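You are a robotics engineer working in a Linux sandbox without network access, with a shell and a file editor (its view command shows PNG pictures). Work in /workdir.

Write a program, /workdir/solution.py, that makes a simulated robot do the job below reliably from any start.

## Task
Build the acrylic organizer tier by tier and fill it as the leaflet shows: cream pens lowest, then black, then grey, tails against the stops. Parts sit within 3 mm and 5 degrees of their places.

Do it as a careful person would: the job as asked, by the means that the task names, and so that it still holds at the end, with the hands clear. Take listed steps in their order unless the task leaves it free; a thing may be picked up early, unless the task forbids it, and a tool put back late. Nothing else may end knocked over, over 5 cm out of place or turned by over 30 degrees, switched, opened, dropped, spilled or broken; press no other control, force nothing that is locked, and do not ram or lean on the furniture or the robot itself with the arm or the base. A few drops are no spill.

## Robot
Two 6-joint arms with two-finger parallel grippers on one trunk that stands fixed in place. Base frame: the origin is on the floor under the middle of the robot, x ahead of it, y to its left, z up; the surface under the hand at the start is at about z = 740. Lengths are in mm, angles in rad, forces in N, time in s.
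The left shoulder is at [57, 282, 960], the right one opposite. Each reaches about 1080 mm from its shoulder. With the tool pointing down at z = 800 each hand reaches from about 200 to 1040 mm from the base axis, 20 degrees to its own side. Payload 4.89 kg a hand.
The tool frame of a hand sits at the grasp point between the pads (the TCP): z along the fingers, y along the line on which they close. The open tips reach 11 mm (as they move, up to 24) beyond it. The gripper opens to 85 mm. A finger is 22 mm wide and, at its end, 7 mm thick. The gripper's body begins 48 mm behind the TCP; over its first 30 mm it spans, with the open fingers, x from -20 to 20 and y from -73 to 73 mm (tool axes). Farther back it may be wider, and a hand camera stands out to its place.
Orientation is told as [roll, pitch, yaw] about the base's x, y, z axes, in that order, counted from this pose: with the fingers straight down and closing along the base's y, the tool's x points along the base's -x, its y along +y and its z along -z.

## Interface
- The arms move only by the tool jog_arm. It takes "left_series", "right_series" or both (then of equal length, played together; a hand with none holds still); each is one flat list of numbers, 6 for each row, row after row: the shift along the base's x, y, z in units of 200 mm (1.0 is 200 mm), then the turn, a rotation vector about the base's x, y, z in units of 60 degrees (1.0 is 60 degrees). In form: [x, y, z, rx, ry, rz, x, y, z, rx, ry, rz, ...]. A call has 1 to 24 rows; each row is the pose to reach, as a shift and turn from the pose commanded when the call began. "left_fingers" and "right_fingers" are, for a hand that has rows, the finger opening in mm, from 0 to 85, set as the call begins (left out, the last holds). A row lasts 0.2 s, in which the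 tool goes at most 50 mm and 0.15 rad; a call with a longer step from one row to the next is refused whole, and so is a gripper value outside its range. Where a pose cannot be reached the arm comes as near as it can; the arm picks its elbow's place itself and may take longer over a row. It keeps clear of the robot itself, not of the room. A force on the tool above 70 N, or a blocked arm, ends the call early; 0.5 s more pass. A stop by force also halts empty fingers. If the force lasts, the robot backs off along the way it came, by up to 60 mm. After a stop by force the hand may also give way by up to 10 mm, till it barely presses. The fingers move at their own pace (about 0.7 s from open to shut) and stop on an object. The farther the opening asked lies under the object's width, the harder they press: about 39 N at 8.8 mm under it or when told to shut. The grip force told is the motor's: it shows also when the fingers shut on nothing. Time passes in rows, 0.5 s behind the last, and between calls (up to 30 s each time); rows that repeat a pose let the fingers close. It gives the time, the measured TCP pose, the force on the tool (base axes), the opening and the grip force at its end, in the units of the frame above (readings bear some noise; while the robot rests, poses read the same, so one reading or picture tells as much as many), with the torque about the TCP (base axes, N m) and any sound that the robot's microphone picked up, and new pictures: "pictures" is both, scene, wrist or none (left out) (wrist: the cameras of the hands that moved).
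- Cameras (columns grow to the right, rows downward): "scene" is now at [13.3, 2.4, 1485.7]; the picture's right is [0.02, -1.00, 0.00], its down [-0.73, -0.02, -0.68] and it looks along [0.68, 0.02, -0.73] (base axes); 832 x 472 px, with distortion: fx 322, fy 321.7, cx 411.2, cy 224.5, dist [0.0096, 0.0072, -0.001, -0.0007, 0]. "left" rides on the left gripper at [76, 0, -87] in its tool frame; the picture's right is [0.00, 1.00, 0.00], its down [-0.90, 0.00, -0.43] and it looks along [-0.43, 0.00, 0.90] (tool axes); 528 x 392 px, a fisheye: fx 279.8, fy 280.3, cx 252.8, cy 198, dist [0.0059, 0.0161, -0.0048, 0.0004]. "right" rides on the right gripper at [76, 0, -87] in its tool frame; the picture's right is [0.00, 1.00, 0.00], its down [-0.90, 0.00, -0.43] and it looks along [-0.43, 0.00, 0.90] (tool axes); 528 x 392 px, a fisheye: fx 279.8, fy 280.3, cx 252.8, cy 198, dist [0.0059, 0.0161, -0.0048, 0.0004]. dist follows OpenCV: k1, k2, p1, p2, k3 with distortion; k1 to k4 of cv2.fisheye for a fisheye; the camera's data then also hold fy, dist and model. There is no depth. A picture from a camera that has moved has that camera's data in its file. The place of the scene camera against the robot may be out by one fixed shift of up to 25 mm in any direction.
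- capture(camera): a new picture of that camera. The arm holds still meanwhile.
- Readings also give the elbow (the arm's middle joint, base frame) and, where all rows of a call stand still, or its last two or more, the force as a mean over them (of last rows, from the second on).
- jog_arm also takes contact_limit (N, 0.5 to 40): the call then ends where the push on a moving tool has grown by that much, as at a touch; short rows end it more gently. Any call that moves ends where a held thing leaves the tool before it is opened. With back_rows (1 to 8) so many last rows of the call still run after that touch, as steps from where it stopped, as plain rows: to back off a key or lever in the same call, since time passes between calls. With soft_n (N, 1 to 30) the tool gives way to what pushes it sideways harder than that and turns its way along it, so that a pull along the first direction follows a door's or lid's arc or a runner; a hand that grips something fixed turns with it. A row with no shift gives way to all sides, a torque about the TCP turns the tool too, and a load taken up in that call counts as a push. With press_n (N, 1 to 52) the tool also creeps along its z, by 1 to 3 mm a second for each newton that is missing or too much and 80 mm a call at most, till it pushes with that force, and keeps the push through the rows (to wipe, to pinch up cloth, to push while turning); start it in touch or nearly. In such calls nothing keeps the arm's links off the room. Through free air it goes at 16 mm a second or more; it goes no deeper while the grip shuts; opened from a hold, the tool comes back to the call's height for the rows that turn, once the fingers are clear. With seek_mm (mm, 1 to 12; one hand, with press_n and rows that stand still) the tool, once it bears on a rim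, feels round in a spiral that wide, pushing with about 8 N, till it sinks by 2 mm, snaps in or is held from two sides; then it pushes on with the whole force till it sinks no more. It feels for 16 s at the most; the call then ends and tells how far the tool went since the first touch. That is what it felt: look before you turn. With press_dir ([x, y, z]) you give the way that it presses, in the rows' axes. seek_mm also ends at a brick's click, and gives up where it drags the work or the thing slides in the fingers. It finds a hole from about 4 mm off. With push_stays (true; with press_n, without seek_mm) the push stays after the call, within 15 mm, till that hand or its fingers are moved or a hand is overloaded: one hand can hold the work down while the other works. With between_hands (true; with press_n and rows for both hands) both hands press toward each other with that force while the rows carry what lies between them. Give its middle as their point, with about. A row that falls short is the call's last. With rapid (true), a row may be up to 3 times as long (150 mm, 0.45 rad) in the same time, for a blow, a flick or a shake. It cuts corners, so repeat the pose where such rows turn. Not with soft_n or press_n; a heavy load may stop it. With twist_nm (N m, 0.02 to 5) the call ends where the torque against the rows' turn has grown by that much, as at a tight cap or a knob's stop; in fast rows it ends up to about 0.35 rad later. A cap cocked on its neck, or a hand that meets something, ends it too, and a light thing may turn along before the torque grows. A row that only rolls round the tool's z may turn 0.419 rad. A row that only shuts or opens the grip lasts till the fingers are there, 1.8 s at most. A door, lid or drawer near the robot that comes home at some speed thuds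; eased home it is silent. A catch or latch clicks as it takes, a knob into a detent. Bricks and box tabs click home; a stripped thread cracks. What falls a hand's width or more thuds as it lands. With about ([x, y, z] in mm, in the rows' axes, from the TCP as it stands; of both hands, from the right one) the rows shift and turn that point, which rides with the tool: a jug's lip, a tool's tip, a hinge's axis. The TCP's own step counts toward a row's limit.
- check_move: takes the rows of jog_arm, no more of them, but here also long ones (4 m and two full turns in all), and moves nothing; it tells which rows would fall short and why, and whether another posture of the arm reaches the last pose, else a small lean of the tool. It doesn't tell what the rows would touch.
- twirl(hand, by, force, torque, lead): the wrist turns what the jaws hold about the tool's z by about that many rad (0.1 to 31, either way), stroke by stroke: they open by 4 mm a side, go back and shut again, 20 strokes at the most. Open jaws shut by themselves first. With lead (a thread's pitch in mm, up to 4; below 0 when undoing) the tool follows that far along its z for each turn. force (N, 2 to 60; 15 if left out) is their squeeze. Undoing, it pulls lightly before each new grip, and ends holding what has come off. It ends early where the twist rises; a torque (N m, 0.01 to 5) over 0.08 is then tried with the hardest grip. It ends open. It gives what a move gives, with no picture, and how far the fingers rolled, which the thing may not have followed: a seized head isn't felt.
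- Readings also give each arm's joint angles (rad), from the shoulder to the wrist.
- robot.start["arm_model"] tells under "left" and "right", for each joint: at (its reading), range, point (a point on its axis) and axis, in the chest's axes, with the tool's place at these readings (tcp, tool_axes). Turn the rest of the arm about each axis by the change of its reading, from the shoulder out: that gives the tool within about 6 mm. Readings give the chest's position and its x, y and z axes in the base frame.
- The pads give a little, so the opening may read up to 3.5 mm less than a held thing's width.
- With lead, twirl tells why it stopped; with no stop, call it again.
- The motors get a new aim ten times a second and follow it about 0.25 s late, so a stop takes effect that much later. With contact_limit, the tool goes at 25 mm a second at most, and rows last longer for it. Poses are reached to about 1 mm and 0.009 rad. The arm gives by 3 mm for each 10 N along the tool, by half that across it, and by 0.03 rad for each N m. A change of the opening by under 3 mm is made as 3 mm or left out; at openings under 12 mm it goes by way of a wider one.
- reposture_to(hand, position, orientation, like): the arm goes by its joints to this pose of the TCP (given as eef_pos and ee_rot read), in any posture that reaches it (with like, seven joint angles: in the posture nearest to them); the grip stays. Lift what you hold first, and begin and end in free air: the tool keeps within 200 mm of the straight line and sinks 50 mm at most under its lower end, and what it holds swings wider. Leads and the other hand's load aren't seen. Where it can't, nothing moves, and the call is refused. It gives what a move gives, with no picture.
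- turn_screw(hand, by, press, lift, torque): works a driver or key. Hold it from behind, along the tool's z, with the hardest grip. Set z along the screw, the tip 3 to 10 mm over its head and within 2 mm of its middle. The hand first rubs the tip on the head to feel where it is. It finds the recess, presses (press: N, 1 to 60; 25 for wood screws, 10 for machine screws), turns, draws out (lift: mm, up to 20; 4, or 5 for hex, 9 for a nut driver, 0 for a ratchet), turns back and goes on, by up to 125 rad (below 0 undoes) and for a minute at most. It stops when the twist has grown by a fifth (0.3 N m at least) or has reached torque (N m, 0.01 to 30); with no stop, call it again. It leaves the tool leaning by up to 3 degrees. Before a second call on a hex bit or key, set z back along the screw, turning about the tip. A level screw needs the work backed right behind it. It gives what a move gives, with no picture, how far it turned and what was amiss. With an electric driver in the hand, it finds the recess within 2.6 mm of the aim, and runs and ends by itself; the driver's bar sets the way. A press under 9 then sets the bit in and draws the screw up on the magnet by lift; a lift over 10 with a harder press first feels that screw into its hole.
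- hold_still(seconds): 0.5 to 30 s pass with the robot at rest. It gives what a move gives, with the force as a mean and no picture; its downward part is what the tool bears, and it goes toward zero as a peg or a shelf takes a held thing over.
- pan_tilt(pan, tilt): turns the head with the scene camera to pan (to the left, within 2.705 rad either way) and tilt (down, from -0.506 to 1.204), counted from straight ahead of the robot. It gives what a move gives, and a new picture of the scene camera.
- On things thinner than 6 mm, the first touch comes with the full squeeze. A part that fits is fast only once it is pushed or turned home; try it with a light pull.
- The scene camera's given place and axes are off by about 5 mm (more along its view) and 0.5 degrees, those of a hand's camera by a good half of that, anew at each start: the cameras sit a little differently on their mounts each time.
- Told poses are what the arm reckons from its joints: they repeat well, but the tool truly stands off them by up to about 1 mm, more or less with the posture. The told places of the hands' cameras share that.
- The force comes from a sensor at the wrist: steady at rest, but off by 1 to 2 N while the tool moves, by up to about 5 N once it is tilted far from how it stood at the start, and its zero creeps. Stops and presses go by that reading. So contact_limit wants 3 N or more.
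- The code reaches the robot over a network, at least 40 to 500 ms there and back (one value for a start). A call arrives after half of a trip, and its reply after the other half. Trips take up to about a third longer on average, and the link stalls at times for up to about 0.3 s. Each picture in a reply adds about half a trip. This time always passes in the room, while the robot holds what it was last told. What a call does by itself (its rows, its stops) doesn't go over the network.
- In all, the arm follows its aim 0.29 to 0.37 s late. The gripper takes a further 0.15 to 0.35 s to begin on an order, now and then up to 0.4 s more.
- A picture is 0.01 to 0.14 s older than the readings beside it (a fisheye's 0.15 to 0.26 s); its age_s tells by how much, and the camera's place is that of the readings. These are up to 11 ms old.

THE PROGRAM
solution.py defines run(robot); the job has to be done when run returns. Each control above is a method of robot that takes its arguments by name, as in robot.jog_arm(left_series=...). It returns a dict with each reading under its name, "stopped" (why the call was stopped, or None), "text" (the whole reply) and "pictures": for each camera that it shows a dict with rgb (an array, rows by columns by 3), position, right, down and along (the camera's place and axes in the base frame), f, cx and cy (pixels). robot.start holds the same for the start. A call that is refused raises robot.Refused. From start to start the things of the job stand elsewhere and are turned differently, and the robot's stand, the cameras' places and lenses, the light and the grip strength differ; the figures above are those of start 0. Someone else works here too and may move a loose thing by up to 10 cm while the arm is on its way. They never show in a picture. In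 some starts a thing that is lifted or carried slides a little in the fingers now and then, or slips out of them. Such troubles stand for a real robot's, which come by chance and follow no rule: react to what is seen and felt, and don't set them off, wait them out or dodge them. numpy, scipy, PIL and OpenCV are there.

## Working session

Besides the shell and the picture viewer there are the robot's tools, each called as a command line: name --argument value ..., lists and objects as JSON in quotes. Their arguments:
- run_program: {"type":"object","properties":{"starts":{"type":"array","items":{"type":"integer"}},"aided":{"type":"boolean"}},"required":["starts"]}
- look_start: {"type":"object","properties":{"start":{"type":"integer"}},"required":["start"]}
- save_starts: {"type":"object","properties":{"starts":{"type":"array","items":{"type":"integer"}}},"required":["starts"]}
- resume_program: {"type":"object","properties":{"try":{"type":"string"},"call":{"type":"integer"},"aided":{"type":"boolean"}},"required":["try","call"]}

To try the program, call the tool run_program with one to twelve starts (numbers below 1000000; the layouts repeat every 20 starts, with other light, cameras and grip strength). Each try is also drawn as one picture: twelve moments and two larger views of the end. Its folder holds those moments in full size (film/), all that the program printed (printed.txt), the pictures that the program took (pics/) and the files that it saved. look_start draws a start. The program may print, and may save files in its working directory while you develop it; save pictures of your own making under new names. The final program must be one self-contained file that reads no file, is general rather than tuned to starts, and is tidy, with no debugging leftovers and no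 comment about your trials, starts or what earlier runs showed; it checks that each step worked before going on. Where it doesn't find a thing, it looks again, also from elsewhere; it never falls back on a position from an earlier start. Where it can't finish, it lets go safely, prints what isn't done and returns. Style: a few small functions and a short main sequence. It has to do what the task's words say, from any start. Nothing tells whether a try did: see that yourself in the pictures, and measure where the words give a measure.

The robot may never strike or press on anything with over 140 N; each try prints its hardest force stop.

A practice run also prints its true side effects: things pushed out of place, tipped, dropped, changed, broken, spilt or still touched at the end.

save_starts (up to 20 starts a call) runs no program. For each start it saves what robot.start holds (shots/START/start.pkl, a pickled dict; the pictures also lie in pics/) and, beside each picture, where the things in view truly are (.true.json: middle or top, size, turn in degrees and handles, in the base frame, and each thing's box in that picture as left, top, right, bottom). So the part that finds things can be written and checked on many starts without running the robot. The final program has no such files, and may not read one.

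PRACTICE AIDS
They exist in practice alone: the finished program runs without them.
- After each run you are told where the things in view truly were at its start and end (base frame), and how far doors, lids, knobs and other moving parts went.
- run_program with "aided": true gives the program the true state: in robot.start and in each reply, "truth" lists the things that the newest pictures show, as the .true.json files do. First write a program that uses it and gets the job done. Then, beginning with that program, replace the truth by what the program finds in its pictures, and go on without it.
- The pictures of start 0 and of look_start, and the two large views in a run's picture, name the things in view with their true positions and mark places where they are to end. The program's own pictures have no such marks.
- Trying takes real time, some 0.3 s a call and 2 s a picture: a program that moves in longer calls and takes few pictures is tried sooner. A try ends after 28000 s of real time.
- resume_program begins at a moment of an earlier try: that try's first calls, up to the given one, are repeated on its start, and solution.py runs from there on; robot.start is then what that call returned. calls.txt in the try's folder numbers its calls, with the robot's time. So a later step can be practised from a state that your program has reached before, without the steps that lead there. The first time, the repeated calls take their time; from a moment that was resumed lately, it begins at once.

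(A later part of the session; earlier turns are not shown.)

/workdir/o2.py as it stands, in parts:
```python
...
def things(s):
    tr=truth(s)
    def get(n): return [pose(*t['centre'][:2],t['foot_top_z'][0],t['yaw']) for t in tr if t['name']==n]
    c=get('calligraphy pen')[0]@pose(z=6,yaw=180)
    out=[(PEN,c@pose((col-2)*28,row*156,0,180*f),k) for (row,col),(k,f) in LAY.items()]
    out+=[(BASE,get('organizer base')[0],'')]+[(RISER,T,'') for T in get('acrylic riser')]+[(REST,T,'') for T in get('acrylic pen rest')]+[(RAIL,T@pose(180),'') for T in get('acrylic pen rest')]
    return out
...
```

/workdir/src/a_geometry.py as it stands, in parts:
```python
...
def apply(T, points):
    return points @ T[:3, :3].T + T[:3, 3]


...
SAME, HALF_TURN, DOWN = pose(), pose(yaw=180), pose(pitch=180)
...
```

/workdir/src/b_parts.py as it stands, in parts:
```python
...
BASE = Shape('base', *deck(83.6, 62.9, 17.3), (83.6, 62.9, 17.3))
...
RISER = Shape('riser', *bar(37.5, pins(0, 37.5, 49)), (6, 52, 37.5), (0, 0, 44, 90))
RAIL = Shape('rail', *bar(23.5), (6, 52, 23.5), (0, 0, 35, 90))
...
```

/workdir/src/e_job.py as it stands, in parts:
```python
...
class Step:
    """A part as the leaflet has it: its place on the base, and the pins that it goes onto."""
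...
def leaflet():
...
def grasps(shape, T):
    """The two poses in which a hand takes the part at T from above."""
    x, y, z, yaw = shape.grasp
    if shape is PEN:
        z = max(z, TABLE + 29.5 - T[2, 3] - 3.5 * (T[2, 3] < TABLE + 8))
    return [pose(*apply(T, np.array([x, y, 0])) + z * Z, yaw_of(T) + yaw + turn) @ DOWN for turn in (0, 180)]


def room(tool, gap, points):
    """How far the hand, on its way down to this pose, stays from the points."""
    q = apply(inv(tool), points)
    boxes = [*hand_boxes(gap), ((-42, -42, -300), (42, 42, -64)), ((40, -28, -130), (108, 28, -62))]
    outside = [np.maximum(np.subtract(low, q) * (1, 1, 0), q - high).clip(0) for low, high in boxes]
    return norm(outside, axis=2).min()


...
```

run_program --starts '[104]' --aided true

```text
start 104: the program ran to its end; ended at 2421 s after 1179 calls; force stops 0; side effects: none; picture: runs/008_start104/film.png
truly, at the start (base frame, mm): organizer base middle [463.0, -33.0, 760.0], turned -34.0 degrees; sign pen middle [405.0, -326.0, 756.0], turned 89.0 degrees; sign pen middle [562.0, -244.0, 756.0], turned -91.0 degrees; sign pen middle [561.0, -384.0, 756.0], turned 89.0 degrees; sign pen middle [406.0, -270.0, 756.0], turned 89.0 degrees; acrylic riser middle [427.0, 217.0, 769.0], turned -90.0 degrees; acrylic riser middle [563.0, 217.0, 769.0], turned -90.0 degrees; acrylic pen rest middle [427.0, 325.0, 757.0], turned -90.0 degrees; technical pen middle [406.0, -242.0, 756.0], turned 89.0 degrees; technical pen middle [562.0, -300.0, 756.0], turned 89.0 degrees; technical pen middle [405.0, -354.0, 756.0], turned -91.0 degrees; technical pen middle [561.0, -356.0, 756.0], turned 89.0 degrees; acrylic riser middle [427.0, 181.0, 769.0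], turned -90.0 degrees; acrylic riser middle [563.0, 181.0, 769.0], turned -90.0 degrees; acrylic pen rest middle [563.0, 325.0, 757.0], turned -90.0 degrees; calligraphy pen middle [406.0, -298.0, 756.0], turned 89.0 degrees
truly, at the end (base frame, mm): organizer base middle [447.0, -20.0, 760.0], turned -34.0 degrees; sign pen middle [447.0, -42.0, 776.0], turned -31.0 degrees; sign pen middle [426.0, -28.0, 776.0], turned 122.0 degrees; sign pen middle [468.0, -57.0, 776.0], turned 144.0 degrees; sign pen middle [405.0, -13.0, 776.0], turned 141.0 degrees; acrylic riser middle [427.0, 217.0, 769.0], turned -90.0 degrees; acrylic riser middle [563.0, 217.0, 769.0], turned -90.0 degrees; acrylic pen rest middle [448.0, -20.0, 809.0], turned -35.0 degrees; technical pen middle [406.0, -242.0, 756.0], turned 89.0 degrees; technical pen middle [562.0, -299.0, 756.0], turned 89.0 degrees; technical pen middle [405.0, -355.0, 756.0], turned -91.0 degrees; technical pen middle [561.0, -354.0, 756.0], turned 89.0 degrees; acrylic riser middle [390.0, 20.0, 783.0], turned 146.0 degrees; acrylic riser middle [505.0, -60.0, 783.0], turned 145.0 degrees; acrylic pen rest middle [563.0, 325.0, 757.0], turned -90.0 degrees; calligraphy pen middle [406.0, -297.0, 756.0], turned 89.0 degrees
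Stopped: no loose wood rail was found.
Not done: black pen at [-39. -20.  78.] on the base.
Not done: black pen at [-13. -20.  78.] on the base.
Not done: black pen at [ 13. -20.  78.] on the base.
Not done: black pen at [ 39. -20.  78.] on the base.
Not done: acrylic riser at [-70.   0.  60.] on the base.
Not done: acrylic riser at [70.  0. 60.] on the base.
Not done: acrylic pen rest at [ 0.  0. 98.] on the base.
Not done: grey pen at [-39. -20. 120.] on the base.
Not done: grey pen at [-13. -20. 120.] on the base.
Not done: grey pen at [ 13. -20. 120.] on the base.
Not done: grey pen at [ 39. -20. 120.] on the base.
Not done: wood rail at [-70.   0. 102.] on the base.
Not done: wood rail at [ 70.   0. 102.] on the base.
```

```bash
cd /workdir && cut -c1-230 runs/008_start104/log.txt | head -150; wc -l runs/008_start104/log.txt
```

```text
   9    20 BASE 463.3 -29.9 740.0 0.0 0.0 -33.8
  17    40 CALIB left 463.8 -32.1 740.0 0.0 -0.0 -34.1 | 1.5 -0.7 0.4 -0.2 -0.6 0.0
  27    69 CALIB right 462.5 -31.8 740.0 0.0 -0.0 -34.4 | 0.5 3.8 3.4 0.0 -0.4 0.4
  27    69 STEP 0 cream pen real 64
  29    82   loose v 12 r [(402, -268, 755, 0.7), (402, -324, 755, 0.62), (557, -384, 756, 0.51)]
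  33    90   survey r v [13, 14] 462.4 -31.6 740.1 0.0 -0.0 -34.4 [0.69, 0.75]
  38    99   tri v [15, 16] 405.0 -268.6 756.9 -0.8 -0.0 -91.2 [0.78, 0.85]
  43   107   pick r 11.9 8.0 0.0 18.2 179.1 0.0 -90.0
  47   112       TRUTH sign pen [419.0, -26.0, 803.0] 145.0 83
  47   112   inhand v 17 18 -1.2 0.5 -2.6 0.0 2.6 0.2 0.77 | -1.0 0.6 -1.4 0.0 1.4 0.2 0.71 | 
  50   120   seat 0.8 -0.2 1.2 -0.2 -0.2 0.3 11.9
  55   126       TRUTH sign pen [420.0, -26.0, 776.0] 146.0 82
  57   128   survey r v [19, 20] 462.3 -31.6 740.1 0.0 -0.0 -34.4 [0.78, 0.77]
  57   128   sits 0 pen -0.5 1.2 0.1 0.2 0.0 -0.3 [0.76, 0.78]
  57   128 STEP 1 cream pen real 99
  59   132   loose v 21 r [(558, -243, 756, 0.54), (404, -325, 755, 0.69), (552, -384, 755, 0.29)]
  64   144   tri v [22, 23] 561.5 -242.5 756.2 0.1 0.0 88.8 [0.66, 0.64]
  69   152   pick r 11.9 -7.9 0.0 18.4 -179.9 -0.0 90.0
  73   159       TRUTH sign pen [440.0, -42.0, 804.0] 145.0 82
  73   159   inhand v 24 25 0.3 0.7 -1.6 -0.0 -2.0 0.4 0.67 | -0.4 0.4 3.8 -0.0 -1.9 0.0 0.66 | !!!SLID -0.7 0.0 5.3 0.0 0.1 0.0
  76   166   seat 1.3 1.3 6.4 -0.3 -0.1 0.0 11.9
  80   172       TRUTH sign pen [442.0, -41.0, 776.0] 145.0 82
  82   174   survey r v [26, 27] 462.3 -32.2 740.0 0.0 -0.0 -34.4 [0.75, 0.74]
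  82   174   sits 1 pen -0.4 0.7 -0.1 0.9 0.0 -0.7 [0.76, 0.54]
  82   174 STEP 2 cream pen real 123
  84   180   loose v 28 r [(403, -324, 755, 0.7), (558, -383, 755, 0.63)]
  89   191   tri v [29, 30] 404.4 -324.4 756.5 -0.8 0.0 -91.1 [0.79, 0.83]
  94   199   pick r 11.9 8.1 0.0 18.1 179.1 -0.0 -90.0
  98   204       TRUTH sign pen [462.0, -56.0, 804.0] 145.0 83
  98   204   inhand v 31 32 -1.3 0.4 -3.2 0.0 2.1 0.2 0.74 | -1.1 0.6 -2.0 0.0 1.0 0.2 0.71 | 
 101   212   seat 0.7 -0.6 0.1 0.0 -0.1 -0.2 11.9
 106   219       TRUTH sign pen [461.0, -56.0, 776.0] 146.0 82
 108   221   survey r v [33, 34] 461.5 -31.2 740.0 0.0 -0.0 -34.6 [0.71, 0.74]
 108   221   !!!SITS NOT 1 pen -0.5 2.3 0.2 -0.1 0.0 0.0 [0.72, 0.64]
 108   221   sits 2 pen -0.4 1.2 0.0 0.0 0.0 -0.3 [0.8, 0.62]
 108   221 STEP 1 cream pen real 147
 110   224   loose v 35 r [(438, -39, 780, 0.69), (289, -4, 755, 0.56), (557, -385, 755, 0.42)]
 115   247   tri v [36, 37] 439.4 -39.4 775.4 -6.9 0.1 -34.8 [0.68, 0.74]
 119   258    STOP stopped in row 8 (right hand): the force on the tool changed by as much as was asked; the commanded pose now l [445.8, -33.2, 798.5] 22.3 [0.8, 0.2, 1.6]
 121   261   !!!PICK FAILED r 19.7 None
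 121   261 STEP 1 cream pen real 169
 123   266   loose v 38 r [(438, -38, 780, 0.7), (288, -2, 755, 0.51), (557, -385, 756, 0.42)]
 127   281   tri v [39, 40] 439.4 -38.0 780.5 0.2 0.0 -33.3 [0.56, 0.55]
 131   287       TRUTH sign pen [439.0, -39.0, 776.0] 146.0 82
 132   290   pick r 11.9 8.5 0.0 18.4 -179.6 -0.0 -90.0
 135   292   inhand v 41 42 -0.2 0.1 1.3 -0.0 0.3 0.0 0.21 | -0.1 0.6 -0.4 -0.0 -0.4 0.2 0.39 | 
 137   298    STOP stopped in row 14 (right hand): the force on the tool changed by as much as was asked; the commanded pose now  [444.2, -33.6, 797.7] 11.9 [-0.6, 0.0, 0.9]
 140   304    STOP stopped in row 13 (right hand): the force on the tool changed by as much as was asked; the commanded pose now  [444.3, -33.3, 798.3] 11.9 [-1.1, -0.2, 1.1]
 143   310    STOP stopped in row 13 (right hand): the force on the tool changed by as much as was asked; the commanded pose now  [445.5, -32.3, 798.0] 11.9 [-1.3, -0.3, 1.7]
 146   317    STOP stopped in row 13 (right hand): the force on the tool changed by as much as was asked; the commanded pose now  [445.0, -33.0, 798.0] 11.9 [-0.4, -0.9, 0.9]
 149   323    STOP stopped in row 14 (right hand): the force on the tool changed by as much as was asked; the commanded pose now  [444.4, -32.7, 798.0] 11.9 [-1.0, -1.0, 1.6]
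 152   329    STOP stopped in row 13 (right hand): the force on the tool changed by as much as was asked; the commanded pose now  [443.8, -33.7, 798.0] 11.9 [-0.5, -0.5, 0.7]
 155   336    STOP stopped in row 13 (right hand): the force on the tool changed by as much as was asked; the commanded pose now  [443.8, -34.3, 798.5] 11.9 [-0.1, -0.3, 1.5]
 158   342    STOP stopped in row 13 (right hand): the force on the tool changed by as much as was asked; the commanded pose now  [445.2, -33.6, 797.9] 11.9 [-0.1, -0.5, 1.6]
 161   348    STOP stopped in row 14 (right hand): the force on the tool changed by as much as was asked; the commanded pose now  [446.7, -33.5, 798.0] 11.9 [-0.8, -0.2, 1.3]
 164   355    STOP stopped in row 13 (right hand): the force on the tool changed by as much as was asked; the commanded pose now  [446.8, -32.3, 797.8] 11.9 [-0.5, -0.8, 1.0]
 167   361    STOP stopped in row 13 (right hand): the force on the tool changed by as much as was asked; the commanded pose now  [445.4, -31.9, 797.5] 11.9 [1.2, -1.3, 1.9]
 170   367    STOP stopped in row 12 (right hand): the force on the tool changed by as much as was asked; the commanded pose now  [443.6, -30.2, 800.6] 11.9 [0.2, -1.8, 0.0]
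 173   373    STOP stopped in row 13 (right hand): the force on the tool changed by as much as was asked; the commanded pose now  [443.7, -31.7, 798.2] 11.9 [-0.9, -0.7, 1.5]
 176   380    STOP stopped in row 13 (right hand): the force on the tool changed by as much as was asked; the commanded pose now  [441.9, -32.7, 798.1] 11.9 [-0.5, -0.6, 1.6]
 179   386    STOP stopped in row 13 (right hand): the force on the tool changed by as much as was asked; the commanded pose now  [441.2, -33.3, 798.3] 11.9 [-0.8, -0.9, 0.9]
 182   392    STOP stopped in row 13 (right hand): the force on the tool changed by as much as was asked; the commanded pose now  [442.6, -34.2, 798.2] 11.9 [-0.9, 0.2, 1.2]
 185   398    STOP stopped in row 12 (right hand): the force on the tool changed by as much as was asked; the commanded pose now  [444.4, -35.2, 801.5] 11.9 [-1.2, 0.6, 1.2]
 188   404    STOP stopped in row 11 (right hand): the force on the tool changed by as much as was asked; the commanded pose now  [445.0, -35.3, 802.7] 11.9 [-1.1, 0.9, 1.8]
 189   406   !!!SEAT FAILED 2.4 -7.5 25.2 -0.4 -0.1 -0.0 11.9
 193   412    STOP stopped in row 10 (right hand): the force on the tool changed by as much as was asked; the commanded pose now  [444.2, -31.6, 807.3] 11.9 [0.0, -1.1, 1.1]
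 195   416   set_down pen 439.4 -38.0 780.5 0.2 0.0 -33.3
 197   418       TRUTH organizer base [460.0, -31.0, 760.0] -34.0 0
 199   420   survey r v [43, 44] 459.3 -29.7 740.0 0.0 -0.0 -34.9 [0.67, 0.71]
 199   420   sits 2 pen -0.0 2.0 -0.4 -0.1 -0.0 -0.0 [0.75, 0.72]
 199   420 STEP 1 cream pen real 231
 201   423   loose v 45 r [(457, -52, 780, 0.7), (436, -37, 780, 0.67), (288, -1, 755, 0.51), (552, -384, 755, 0.35)]
 205   439   tri v [46, 47] 438.1 -36.9 780.6 0.1 0.0 -35.1 [0.57, 0.61]
 209   445       TRUTH sign pen [417.0, -24.0, 776.0] -168.0 82
 210   447   pick r 11.9 8.0 -0.0 17.7 -179.6 -0.0 -90.0
 213   450       TRUTH sign pen [436.0, -40.0, 801.0] 137.0 74
 213   450   inhand v 48 49 -0.0 0.7 1.0 -0.0 0.6 0.3 0.55 | -0.0 0.8 -0.7 -0.0 0.1 0.2 0.44 | 
 215   455    STOP stopped in row 13 (right hand): the force on the tool changed by as much as was asked; the commanded pose now  [442.0, -32.5, 798.5] 11.9 [-0.3, -0.8, 1.3]
 218   461    STOP stopped in row 12 (right hand): the force on the tool changed by as much as was asked; the commanded pose now  [442.6, -33.2, 799.0] 11.9 [-0.5, -0.8, 1.7]
 221   467    STOP stopped in row 13 (right hand): the force on the tool changed by as much as was asked; the commanded pose now  [442.4, -31.6, 798.8] 11.9 [-1.0, -0.7, 0.9]
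 224   473    STOP stopped in row 13 (right hand): the force on the tool changed by as much as was asked; the commanded pose now  [442.1, -31.4, 798.5] 11.9 [1.1, -1.1, 1.6]
 227   480    STOP stopped in row 13 (right hand): the force on the tool changed by as much as was asked; the commanded pose now  [441.8, -31.5, 798.5] 11.9 [-0.4, -1.3, 1.7]
 230   486    STOP stopped in row 13 (right hand): the force on the tool changed by as much as was asked; the commanded pose now  [440.5, -31.9, 798.1] 11.9 [-0.7, -1.2, 1.1]
 233   492    STOP stopped in row 12 (right hand): the force on the tool changed by as much as was asked; the commanded pose now  [440.5, -33.0, 798.6] 11.9 [0.1, -1.0, 1.4]
 236   498    STOP stopped in row 13 (right hand): the force on the tool changed by as much as was asked; the commanded pose now  [442.5, -32.9, 798.4] 11.9 [-0.7, -0.2, 0.9]
 239   504    STOP stopped in row 12 (right hand): the force on the tool changed by as much as was asked; the commanded pose now  [444.4, -32.6, 798.2] 11.9 [-0.3, -0.2, 1.1]
 242   511    STOP stopped in row 13 (right hand): the force on the tool changed by as much as was asked; the commanded pose now  [444.6, -31.0, 797.8] 11.9 [-0.3, -0.6, 1.6]
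 245   517    STOP stopped in row 12 (right hand): the force on the tool changed by as much as was asked; the commanded pose now  [443.0, -30.2, 800.6] 11.9 [-1.0, -1.1, 0.6]
 248   523    STOP stopped in row 13 (right hand): the force on the tool changed by as much as was asked; the commanded pose now  [441.7, -30.9, 798.2] 11.9 [-0.4, -1.2, 2.0]
 251   529    STOP stopped in row 13 (right hand): the force on the tool changed by as much as was asked; the commanded pose now  [440.4, -30.7, 798.1] 11.9 [1.3, -1.2, 1.1]
 254   535    STOP stopped in row 13 (right hand): the force on the tool changed by as much as was asked; the commanded pose now  [439.3, -30.9, 798.6] 11.9 [-0.3, -1.1, 1.5]
 257   541    STOP stopped in row 12 (right hand): the force on the tool changed by as much as was asked; the commanded pose now  [439.0, -32.0, 798.7] 11.9 [-0.5, -1.0, 2.1]
 260   548    STOP stopped in row 13 (right hand): the force on the tool changed by as much as was asked; the commanded pose now  [439.7, -33.1, 798.4] 11.9 [-1.8, -0.5, 1.6]
 263   554    STOP stopped in row 11 (right hand): the force on the tool changed by as much as was asked; the commanded pose now  [441.2, -34.6, 802.2] 11.9 [-0.5, -0.5, 0.6]
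 266   560    STOP stopped in row 13 (right hand): the force on the tool changed by as much as was asked; the commanded pose now  [442.2, -33.9, 798.1] 11.9 [-1.1, -0.8, 2.0]
 267   561   !!!SEAT FAILED 2.8 -7.2 25.3 0.4 0.0 -0.1 11.9
 271   568    STOP stopped in row 10 (right hand): the force on the tool changed by as much as was asked; the commanded pose now  [443.6, -31.6, 806.4] 11.9 [-1.3, -1.1, 1.1]
 273   572   set_down pen 438.1 -36.9 780.6 0.1 0.0 -35.1
 277   576   survey r v [50, 51] 459.1 -29.8 740.1 0.0 -0.0 -35.6 [0.66, 0.71]
 277   576   sits 2 pen 0.4 1.9 0.5 -0.0 -0.0 -0.0 [0.78, 0.7]
 277   576 STEP 1 cream pen real 295
 279   579   loose v 52 r [(457, -52, 780, 0.69), (436, -37, 780, 0.67), (289, -1, 755, 0.48), (552, -384, 755, 0.3)]
 283   594   tri v [53, 54] 438.1 -37.2 779.6 1.2 0.0 -35.5 [0.57, 0.63]
 287   601       TRUTH sign pen [459.0, -53.0, 776.0] 142.0 82
 288   603   pick r 11.9 7.7 -0.0 18.3 -178.6 -0.0 -90.0
 292   607   inhand v 55 56 -0.6 0.7 0.2 -0.0 1.5 0.3 0.56 | -0.6 0.8 -0.5 -0.0 1.6 0.2 0.49 | 
 294   612    STOP stopped in row 13 (right hand): the force on the tool changed by as much as was asked; the commanded pose now  [442.3, -31.6, 800.3] 11.9 [-0.8, -0.8, 0.7]
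 297   618    STOP stopped in row 12 (right hand): the force on the tool changed by as much as was asked; the commanded pose now  [442.3, -32.8, 800.0] 11.9 [-1.3, -0.9, 1.6]
 300   624    STOP stopped in row 12 (right hand): the force on the tool changed by as much as was asked; the commanded pose now  [442.7, -31.8, 799.5] 11.9 [-1.3, -0.7, 1.7]
 303   630    STOP stopped in row 12 (right hand): the force on the tool changed by as much as was asked; the commanded pose now  [442.0, -31.4, 799.4] 11.9 [-0.5, -2.0, 1.8]
 306   636    STOP stopped in row 12 (right hand): the force on the tool changed by as much as was asked; the commanded pose now  [441.0, -31.4, 799.9] 11.9 [1.2, -1.0, 1.2]
 309   642    STOP stopped in row 12 (right hand): the force on the tool changed by as much as was asked; the commanded pose now  [440.3, -32.0, 800.0] 11.9 [-0.7, -1.0, 1.9]
 312   648    STOP stopped in row 12 (right hand): the force on the tool changed by as much as was asked; the commanded pose now  [441.1, -32.6, 799.7] 11.9 [-0.9, -1.0, 1.9]
 315   654    STOP stopped in row 11 (right hand): the force on the tool changed by as much as was asked; the commanded pose now  [443.6, -33.1, 802.6] 11.9 [-1.0, -0.4, 0.1]
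 318   660    STOP stopped in row 12 (right hand): the force on the tool changed by as much as was asked; the commanded pose now  [443.2, -32.3, 799.6] 11.9 [-0.5, -0.8, 1.5]
 321   666    STOP stopped in row 13 (right hand): the force on the tool changed by as much as was asked; the commanded pose now  [443.9, -31.1, 798.6] 11.9 [-0.2, -0.9, 1.3]
 324   672    STOP stopped in row 13 (right hand): the force on the tool changed by as much as was asked; the commanded pose now  [443.2, -30.2, 798.9] 11.9 [-0.2, -1.1, 2.0]
 327   678    STOP stopped in row 12 (right hand): the force on the tool changed by as much as was asked; the commanded pose now  [441.0, -29.9, 802.0] 11.9 [-1.5, -0.7, 0.2]
 330   684    STOP stopped in row 12 (right hand): the force on the tool changed by as much as was asked; the commanded pose now  [440.5, -30.2, 799.2] 11.9 [-0.7, -1.2, 1.5]
 333   690    STOP stopped in row 12 (right hand): the force on the tool changed by as much as was asked; the commanded pose now  [439.5, -31.3, 799.3] 11.9 [-1.3, -0.5, 1.3]
 336   696    STOP stopped in row 12 (right hand): the force on the tool changed by as much as was asked; the commanded pose now  [439.2, -32.1, 799.4] 11.9 [-0.7, -1.6, 1.5]
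 339   702    STOP stopped in row 12 (right hand): the force on the tool changed by as much as was asked; the commanded pose now  [439.5, -33.6, 799.6] 11.9 [-0.6, -0.6, 0.9]
 342   708    STOP stopped in row 13 (right hand): the force on the tool changed by as much as was asked; the commanded pose now  [440.5, -33.4, 799.3] 11.9 [-1.0, -0.6, 1.5]
 345   714    STOP stopped in row 11 (right hand): the force on the tool changed by as much as was asked; the commanded pose now  [443.3, -33.9, 803.5] 11.9 [-1.1, -0.4, 0.8]
 346   716   !!!SEAT FAILED 3.4 -7.7 25.8 -0.5 -0.0 0.1 11.9
 350   723    STOP stopped in row 12 (right hand): the force on the tool changed by as much as was asked; the commanded pose now  [442.4, -31.8, 799.9] 11.9 [0.2, -0.3, 1.0]
 352   727   set_down pen 438.1 -37.2 779.6 1.2 0.0 -35.5
 356   731   survey r v [57, 58] 457.8 -28.8 740.1 0.0 -0.0 -35.5 [0.65, 0.71]
 356   731   sits 2 pen -0.3 2.0 0.1 -0.1 -0.0 -0.0 [0.76, 0.71]
 356   731 STEP 1 cream pen real 355
 358   734   loose v 59 r [(435, -35, 780, 0.68), (456, -50, 780, 0.68), (288, -1, 755, 0.52)]
 362   750   tri v [60, 61] 436.2 -36.3 777.2 -3.6 -0.0 -35.3 [0.53, 0.61]
 364   754    STOP stopped in row 8 (right hand): the force on the tool changed by as much as was asked; the commanded pose now l [442.4, -30.6, 799.1] 23.2 [1.5, -1.4, 1.9]
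 366   758   !!!PICK FAILED r 19.1 None
 366   758 STEP 1 cream pen real 372
 368   760   loose v 62 r [(457, -51, 780, 0.72), (435, -36, 780, 0.67)]
 373   782   tri v [63, 64] 436.4 -36.0 780.0 1.2 0.0 -35.3 [0.6, 0.52]
 379   794       TRUTH sign pen [436.0, -37.0, 776.0] 142.0 82
 380   797   pick r 11.9 8.0 0.0 17.7 -179.1 -0.0 -90.0
 384   800   inhand v 65 66 -0.9 0.8 1.1 -0.0 1.7 0.3 0.56 | -0.5 0.8 -0.9 -0.0 0.7 0.3 0.47 | 
 386   806    STOP stopped in row 13 (right hand): the force on the tool changed by as much as was asked; the commanded pose now  [440.1, -31.7, 799.5] 11.9 [0.1, -1.4, 1.0]
 389   812    STOP stopped in row 12 (right hand): the force on the tool changed by as much as was asked; the commanded pose now  [441.4, -31.1, 799.3] 11.9 [-0.4, -1.4, 1.8]
 392   818    STOP stopped in row 12 (right hand): the force on the tool changed by as much as was asked; the commanded pose now  [441.3, -30.8, 799.3] 11.9 [-0.3, -0.9, 1.7]
 395   823    STOP stopped in row 13 (right hand): the force on the tool changed by as much as was asked; the commanded pose now  [440.8, -30.1, 799.1] 11.9 [0.6, -1.9, 1.7]
 398   829    STOP stopped in row 12 (right hand): the force on the tool changed by as much as was asked; the commanded pose now  [439.9, -30.5, 799.4] 11.9 [-0.1, -0.8, 1.4]
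 401   835    STOP stopped in row 12 (right hand): the force on the tool changed by as much as was asked; the commanded pose now  [439.4, -31.3, 799.4] 11.9 [0.1, -1.4, 1.6]
 404   841    STOP stopped in row 12 (right hand): the force on the tool changed by as much as was asked; the commanded pose now  [439.1, -31.8, 799.5] 11.9 [0.0, -1.3, 1.1]
 407   847    STOP stopped in row 12 (right hand): the force on the tool changed by as much as was asked; the commanded pose now  [441.5, -31.3, 799.1] 11.9 [-1.2, -0.1, 1.7]
 410   853    STOP stopped in row 12 (right hand): the force on the tool changed by as much as was asked; the commanded pose now  [442.7, -31.4, 798.9] 11.9 [-0.3, -0.1, 1.2]
 413   859    STOP stopped in row 13 (right hand): the force on the tool changed by as much as was asked; the commanded pose now  [443.1, -29.8, 798.9] 11.9 [-0.2, -1.4, 1.4]
464 runs/008_start104/log.txt
```

View /workdir/runs/008_start104/film.png

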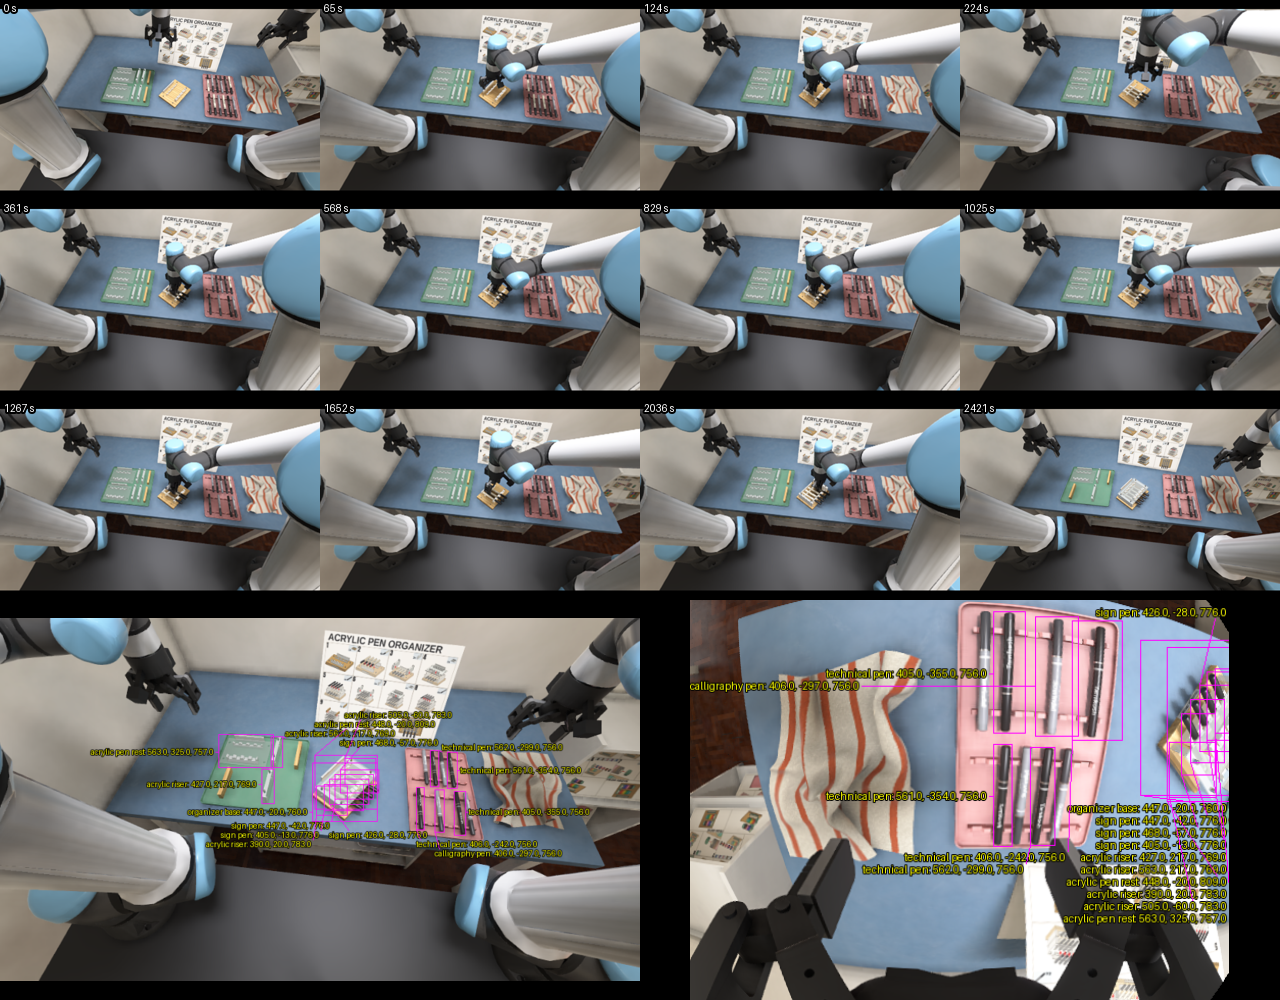

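```bash
cd /workdir && grep -v STOP runs/008_start104/log.txt | cut -c1-200 | awk '$1>880' | tail -120
```

```text
 883  1818   survey r v [147, 148] 449.7 -21.4 740.1 0.0 -0.0 -35.8 [0.66, 0.68]
 883  1818   sits 1 pen -0.4 0.6 0.2 -0.3 -0.0 -0.4 [0.73, 0.66]
 883  1818 STEP 5 acrylic riser real 819
 887  1827   loose v 149 l [(565, 180, 744, 0.68), (428, 217, 743, 0.78), (564, 216, 744, 0.69)]
 891  1838   survey l v [150, 151] 451.1 -21.5 740.2 0.0 -0.0 -35.7 [0.66, 0.62]
 896  1847   tri v [152, 153] 563.4 181.7 744.5 0.1 0.3 89.8 [0.77, 0.79]
 901  1856   pick l 11.9 0.2 0.0 43.9 -179.9 -0.3 90.0
 905  1863       TRUTH acrylic riser [508.0, -62.0, 811.0] 144.0 0
 905  1863   inhand v 154 155 -0.4 1.1 0.8 0.3 -0.8 -0.0 0.79 | -0.4 1.0 0.9 0.3 -0.8 0.1 0.87 | 
 922  1890   seat -0.5 -0.2 0.5 -0.2 0.2 0.1 11.9
 927  1897       TRUTH acrylic riser [507.0, -62.0, 783.0] 145.0 0
 929  1899   survey l v [156, 157] 451.2 -21.5 740.1 0.0 -0.0 -35.5 [0.59, 0.65]
 929  1899   !!!SITS NOT 3 pen -0.2 0.8 -0.5 0.8 0.0 -0.3 [0.68, 0.86]
 929  1899   !!!SITS NOT 1 pen -0.2 0.8 0.3 0.4 0.0 -0.5 [0.85, 0.86]
 929  1899   sits 5 riser -0.5 0.7 -0.4 0.1 0.2 -0.1 [0.75, 0.75]
 929  1899 STEP 1 cream pen real 856
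 931  1904   loose v 158 l [(427, -30, 780, 0.74), (470, -59, 780, 0.62)]
 936  1921   survey r v [159, 160] 449.6 -21.1 740.2 0.0 -0.0 -35.9 [0.46, 0.48]
 940  1928   tri v [161, 162] 427.2 -29.3 778.4 -3.7 -0.0 -35.8 [0.57, 0.62]
 945  1936   pick r 11.9 8.5 0.0 20.4 176.4 0.0 -90.0
 949  1940   inhand v 163 164 -1.2 0.8 -2.3 0.0 1.9 0.2 0.51 | -1.0 0.8 -1.5 0.0 2.1 0.2 0.44 | 
 952  1948   seat 1.0 0.2 1.7 0.0 -0.1 0.1 11.9
 959  1957   survey r v [165, 166] 449.7 -20.8 740.2 0.0 -0.0 -35.8 [0.6, 0.55]
 959  1957   sits 1 pen -0.5 0.9 0.1 -0.1 0.0 0.1 [0.75, 0.69]
 959  1957 STEP 3 cream pen real 887
 961  1960   loose v 167 r [(448, -43, 780, 0.72), (468, -58, 780, 0.55)]
 965  1975   tri v [168, 169] 470.1 -59.4 777.5 -3.0 -0.0 -34.9 [0.53, 0.55]
 970  1983   pick r 11.9 7.9 0.0 18.3 177.1 0.0 -90.0
 974  1987   inhand v 170 171 -0.1 0.3 1.4 0.0 -1.5 0.1 0.39 | -0.7 0.8 -2.0 0.0 1.5 0.3 0.42 | 
1028  2099   !!!SEAT FAILED 2.4 -7.5 25.7 -0.4 0.2 -0.3 11.9
1034  2110   set_down pen 470.1 -59.4 777.5 -3.0 -0.0 -34.9
1037  2113       TRUTH organizer base [448.0, -20.0, 760.0] -34.0 0
1037  2113       TRUTH sign pen [448.0, -42.0, 776.0] -32.0 82
1037  2113       TRUTH sign pen [426.0, -28.0, 776.0] 124.0 82
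1037  2113       TRUTH sign pen [405.0, -13.0, 776.0] 142.0 82
1037  2113       TRUTH acrylic riser [390.0, 20.0, 783.0] 146.0 0
1039  2116   survey r v [172, 173] 447.0 -19.2 740.2 0.0 -0.0 -34.7 [0.5, 0.57]
1039  2116   sits 1 pen -0.3 1.7 0.6 0.0 0.0 -0.1 [0.76, 0.66]
1039  2116 STEP 3 cream pen real 954
1041  2119   loose v 174 r [(467, -58, 780, 0.7)]
1046  2141   tri v [175, 176] 468.7 -57.9 776.7 -5.3 0.1 -35.3 [0.83, 0.62]
1050  2147       TRUTH sign pen [469.0, -58.0, 776.0] 144.0 82
1051  2150   pick r 11.9 7.8 0.0 17.2 174.5 -0.1 -90.0
1054  2152   inhand v 177 178 -0.8 0.7 -0.6 0.0 3.2 0.2 0.58 | -0.8 0.8 0.6 0.0 2.3 0.3 0.69 | 
1066  2179   seat 0.5 0.5 2.5 -0.0 -0.1 -0.1 11.9
1073  2188   survey r v [179, 180] 446.8 -18.6 740.2 0.0 -0.0 -34.9 [0.58, 0.64]
1073  2188   sits 3 pen -0.6 1.2 0.5 -0.0 0.0 -0.0 [0.79, 0.63]
1073  2188 STEP 6 acrylic pen rest real 989
1075  2192   loose v 181 r [(428, 330, 743, 0.4), (564, 327, 744, 0.52)]
1080  2204   survey l v [182, 183] 448.1 -18.7 740.2 0.0 -0.0 -34.7 [0.64, 0.59]
1085  2213   tri v [184, 185] 428.2 326.0 744.3 0.3 0.3 -90.2 [0.68, 0.71]
1090  2222   pick l 74.8 -0.0 8.6 19.9 -179.7 -0.5 180.0
1093  2227       TRUTH acrylic pen rest [448.0, -19.0, 837.0] -35.0 1
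1093  2227   inhand v 186 187 -0.3 1.2 0.1 0.4 -0.3 0.1 0.79 | -0.4 1.2 0.2 0.4 -0.4 0.1 0.76 | 
1095  2231   seat 0.4 -0.4 0.7 0.3 0.2 -0.1 74.8
1100  2238       TRUTH acrylic pen rest [448.0, -20.0, 809.0] -35.0 0
1102  2240   survey l v [188, 189] 449.2 -18.6 740.2 0.0 -0.0 -34.8 [0.72, 0.66]
1102  2240   sits 6 pen rest -0.1 -0.0 0.1 -0.2 0.1 -0.0 [0.72, 0.66]
1104  2243   loose v 190 l [(428, 145, 743, 0.81), (564, 144, 744, 0.62)]
1106  2247   loose v 191 l [(427, 145, 743, 0.81), (564, 145, 744, 0.64)]
1111  2259   tri v [192, 193] 427.5 145.9 744.9 0.5 0.3 89.7 [0.72, 0.78]
1116  2267   pick l 11.9 0.1 0.0 35.2 -179.4 -0.3 90.0
1122  2279   set_down rail 428.3 356.0 744.3 0.0 0.0 89.8
1125  2283   loose v 195 l [(462, 77, 846, 0.45), (564, 144, 743, 0.63), (429, 355, 743, 0.84)]
1127  2291   loose v 196 l [(563, 145, 743, 0.61), (429, 355, 743, 0.84)]
1129  2295   loose v 197 l [(564, 144, 744, 0.76), (429, 355, 743, 0.71)]
1131  2300   loose v 198 l [(564, 145, 744, 0.8), (715, -222, 744, 0.35)]
1133  2305   loose v 199 l [(564, 144, 743, 0.66), (428, 355, 743, 0.71), (732, -228, 744, 0.36)]
1135  2310   loose v 200 l [(564, 144, 744, 0.75), (430, 354, 743, 0.77), (429, 342, 744, 0.37)]
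1137  2314   loose v 201 l [(564, 145, 743, 0.69)]
1139  2320   loose v 202 l [(563, 144, 743, 0.74), (428, 356, 743, 0.81), (378, 28, 743, 0.34)]
1141  2327   !!!REJECT 378.8 28.8 744.0 0.0 -0.0 148.0
1143  2335   loose v 204 l [(564, 144, 743, 0.6), (429, 354, 744, 0.76), (428, 342, 744, 0.31)]
1145  2341   loose v 205 l [(563, 145, 743, 0.72)]
1147  2346   loose v 206 l [(563, 143, 744, 0.71), (428, 355, 743, 0.79)]
1150  2353   loose v 207 r [(562, 134, 743, 0.57), (564, 146, 744, 0.66), (443, -551, 743, 0.53)]
1152  2358   loose v 208 r [(564, 147, 743, 0.57), (614, -603, 743, 0.4)]
1154  2363   loose v 209 r [(564, 145, 744, 0.66), (439, -552, 743, 0.48), (431, -512, 743, 0.4)]
1157  2371   loose v 210 l [(562, 144, 743, 0.75), (428, 355, 743, 0.78), (561, 156, 743, 0.53)]
1159  2374   loose v 211 l [(563, 145, 743, 0.78), (428, 356, 743, 0.77)]
1161  2379   loose v 212 l [(562, 143, 743, 0.79), (427, 355, 744, 0.77)]
1164  2385   loose v 213 r [(517, -69, 743, 0.39), (446, -564, 744, 0.43)]
1168  2393   survey r v [214, 215] 447.8 -18.6 740.2 0.0 -0.0 -35.2 [0.61, 0.64]
1173  2405   tri v [216, 217] 525.2 -57.4 750.6 -0.1 -0.1 145.1 [0.47, 0.0]
1173  2405   !!!REJECT 517.4 -69.9 744.0 -0.0 -0.0 145.9
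1176  2411   loose v 218 r [(615, -616, 744, 0.45)]
1178  2416   loose v 219 r [(582, -492, 743, 0.52), (434, -527, 743, 0.38)]
1179  2421 END real 1128
```

```bash
cd /workdir && cat c1.py | head -30; cat > c2.py <<'EOF'
from o2 import *
steps=leaflet()
for s in range(20):
    th=things(s); base=[T for sh,T,k in th if sh is BASE][0]
    def pts(st): return np.vstack([apply(base@x.place,x.shape.edges[:,:3]) for x in [Step(BASE,'',SAME)]+st])
    rails=[T for sh,T,k in th if sh is RAIL]; ris=sorted([T for sh,T,k in th if sh is RISER],key=lambda T:norm((T-base)[:2,3]))
    def rm(sh,T,st): return int(max(room(g,20,pts(st)) for g in grasps(sh,T)))
    print(s,'rail now@4',[rm(RAIL,T,steps[:4]) for T in rails],'@6',[rm(RAIL,T,steps[:6]) for T in rails],'@7',[rm(RAIL,T,steps[:7]) for T in rails],'@full',[rm(RAIL,T,steps[:-1]) for T in rails],'| at riser spots full',[rm(RAIL,T,steps[:-1]) for T in ris],'| riser@12',[rm(RISER,T,steps[:12]) for T in ris])
EOF
python3 c2.py
```

```text
from proto import *
import json,glob,pickle
def truth(s):
    t=json.load(open(f'shots/{s}/pics/000_scene.true.json')); return t if isinstance(t,list) else t.get('things',t)
def half(h,g):  # half width at height above the tip
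    return np.interp(h,[0,37,51,93,105,125,400],[g/2+7,g/2+10,g/2+33,65,65,42,45])
def stackpts(tiers,pens):
    P=[]
    for k in range(tiers):
        z=18+42*k
        P.append(apply(pose(z=z-4),REST.rows[:,:3]))
        for x in (-70,70):
            if k: P.append(apply(pose(x,0,z-42),RISER.rows[:,:3]))
        if k<pens:
            for x in SLOTS:
                for d in ((6,0,0),(-6,0,0),(0,0,6)): P.append(apply(pose(x,29,z+5.15,roll=-8.2)@pose(0,-50.8,6),PEN.rows[:,:3]+d))
    return np.vstack(P)
def clear(B,pts,P,tipz,g):
    q=apply(inv(P),apply(B,pts)); h=q[:,2]+P[2,3]-tipz; q=q[h>0]; h=h[h>0]
    w=np.array([half(np.linspace(0,a,12),g).max() for a in h]); l=np.where(h>95,40,20)
    dx=abs(q[:,0])-w; dy=abs(q[:,1])-l
    return np.where((dx<0)&(dy<0),np.maximum(dx,dy),np.hypot(np.maximum(dx,0),np.maximum(dy,0))).min()
if __name__=='__main__':
  for s in range(20):
    tr=truth(s)
    def get(n): return [pose(*t['centre'][:2],t['foot_top_z'][0],t['yaw']) for t in tr if t['name']==n]
    B=get('organizer base')[0]; rests=get('acrylic pen rest'); rails=[r@pose(180) for r in rests]
    c=get('calligraphy pen')[0]@pose(z=6,yaw=180)
    def pen(row,col): return c@pose((col-2)*28,row*156,0)
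    print(s,np.round(B[:2,3]),round(yaw_of(B)),'rail end',[round(clear(B,stackpts(3,3),r,754,22)) for r in rails],'rail t1',[round(clear(B,stackpts(2,1),r,754,22)) for r in rails],
0 rail now@4 [26, 0] @6 [14, 0] @7 [10, 0] @full [0, 0] | at riser spots full [0, 22, 33, 43] | riser@12 [0, 22, 33, 43]
1 rail now@4 [43, 64] @6 [43, 50] @7 [30, 46] @full [30, 42] | at riser spots full [63, 64, 97, 94] | riser@12 [63, 67, 97, 96]
2 rail now@4 [60, 74] @6 [41, 62] @7 [36, 58] @full [35, 57] | at riser spots full [71, 92, 107, 127] | riser@12 [73, 94, 108, 129]
3 rail now@4 [60, 67] @6 [40, 57] @7 [36, 52] @full [34, 50] | at riser spots full [69, 73, 103, 103] | riser@12 [72, 76, 105, 105]
4 rail now@4 [48, 87] @6 [30, 87] @7 [24, 81] @full [22, 81] | at riser spots full [58, 111, 94, 141] | riser@12 [61, 111, 96, 141]
5 rail now@4 [65, 61] @6 [54, 61] @7 [49, 52] @full [48, 52] | at riser spots full [89, 82, 124, 118] | riser@12 [89, 85, 124, 119]
6 rail now@4 [29, 36] @6 [2, 27] @7 [2, 21] @full [0, 13] | at riser spots full [25, 32, 61, 64] | riser@12 [28, 36, 64, 67]
7 rail now@4 [36, 44] @6 [36, 18] @7 [36, 13] @full [28, 8] | at riser spots full [42, 59, 76, 93] | riser@12 [45, 59, 79, 93]
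8 rail now@4 [22, 48] @6 [22, 42] @7 [22, 37] @full [10, 35] | at riser spots full [46, 59, 82, 88] | riser@12 [46, 59, 82, 88]
9 rail now@4 [47, 32] @6 [47, 2] @7 [47, 2] @full [40, 0] | at riser spots full [26, 61, 63, 93] | riser@12 [29, 64, 63, 93]
10 rail now@4 [38, 41] @6 [38, 20] @7 [23, 15] @full [23, 11] | at riser spots full [58, 40, 92, 75] | riser@12 [58, 45, 92, 77]
11 rail now@4 [84, 43] @6 [75, 32] @7 [72, 27] @full [71, 24] | at riser spots full [60, 100, 96, 131] | riser@12 [63, 102, 98, 133]
12 rail now@4 [101, 58] @6 [101, 46] @7 [96, 40] @full [96, 39] | at riser spots full [75, 128, 111, 161] | riser@12 [77, 128, 112, 161]
13 rail now@4 [56, 77] @6 [30, 70] @7 [26, 65] @full [24, 64] | at riser spots full [61, 97, 89, 118] | riser@12 [64, 98, 91, 120]
14 rail now@4 [74, 68] @6 [74, 68] @7 [74, 68] @full [70, 64] | at riser spots full [103, 97, 138, 131] | riser@12 [103, 97, 138, 131]
15 rail now@4 [104, 41] @6 [103, 41] @7 [98, 41] @full [98, 35] | at riser spots full [71, 107, 125, 150] | riser@12 [71, 107, 126, 150]
16 rail now@4 [53, 68] @6 [32, 68] @7 [26, 61] @full [24, 61] | at riser spots full [60, 94, 96, 127] | riser@12 [63, 94, 98, 127]
17 rail now@4 [19, 84] @6 [19, 84] @7 [18, 84] @full [2, 81] | at riser spots full [38, 74, 105, 130] | riser@12 [38, 74, 105, 130]
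18 rail now@4 [99, 19] @6 [93, 19] @7 [89, 19] @full [80, 3] | at riser spots full [40, 76, 102, 127] | riser@12 [40, 76, 106, 128]
19 rail now@4 [18, 48] @6 [18, 28] @7 [18, 22] @full [0, 19] | at riser spots full [29, 52, 64, 77] | riser@12 [29, 55, 64, 77]
```

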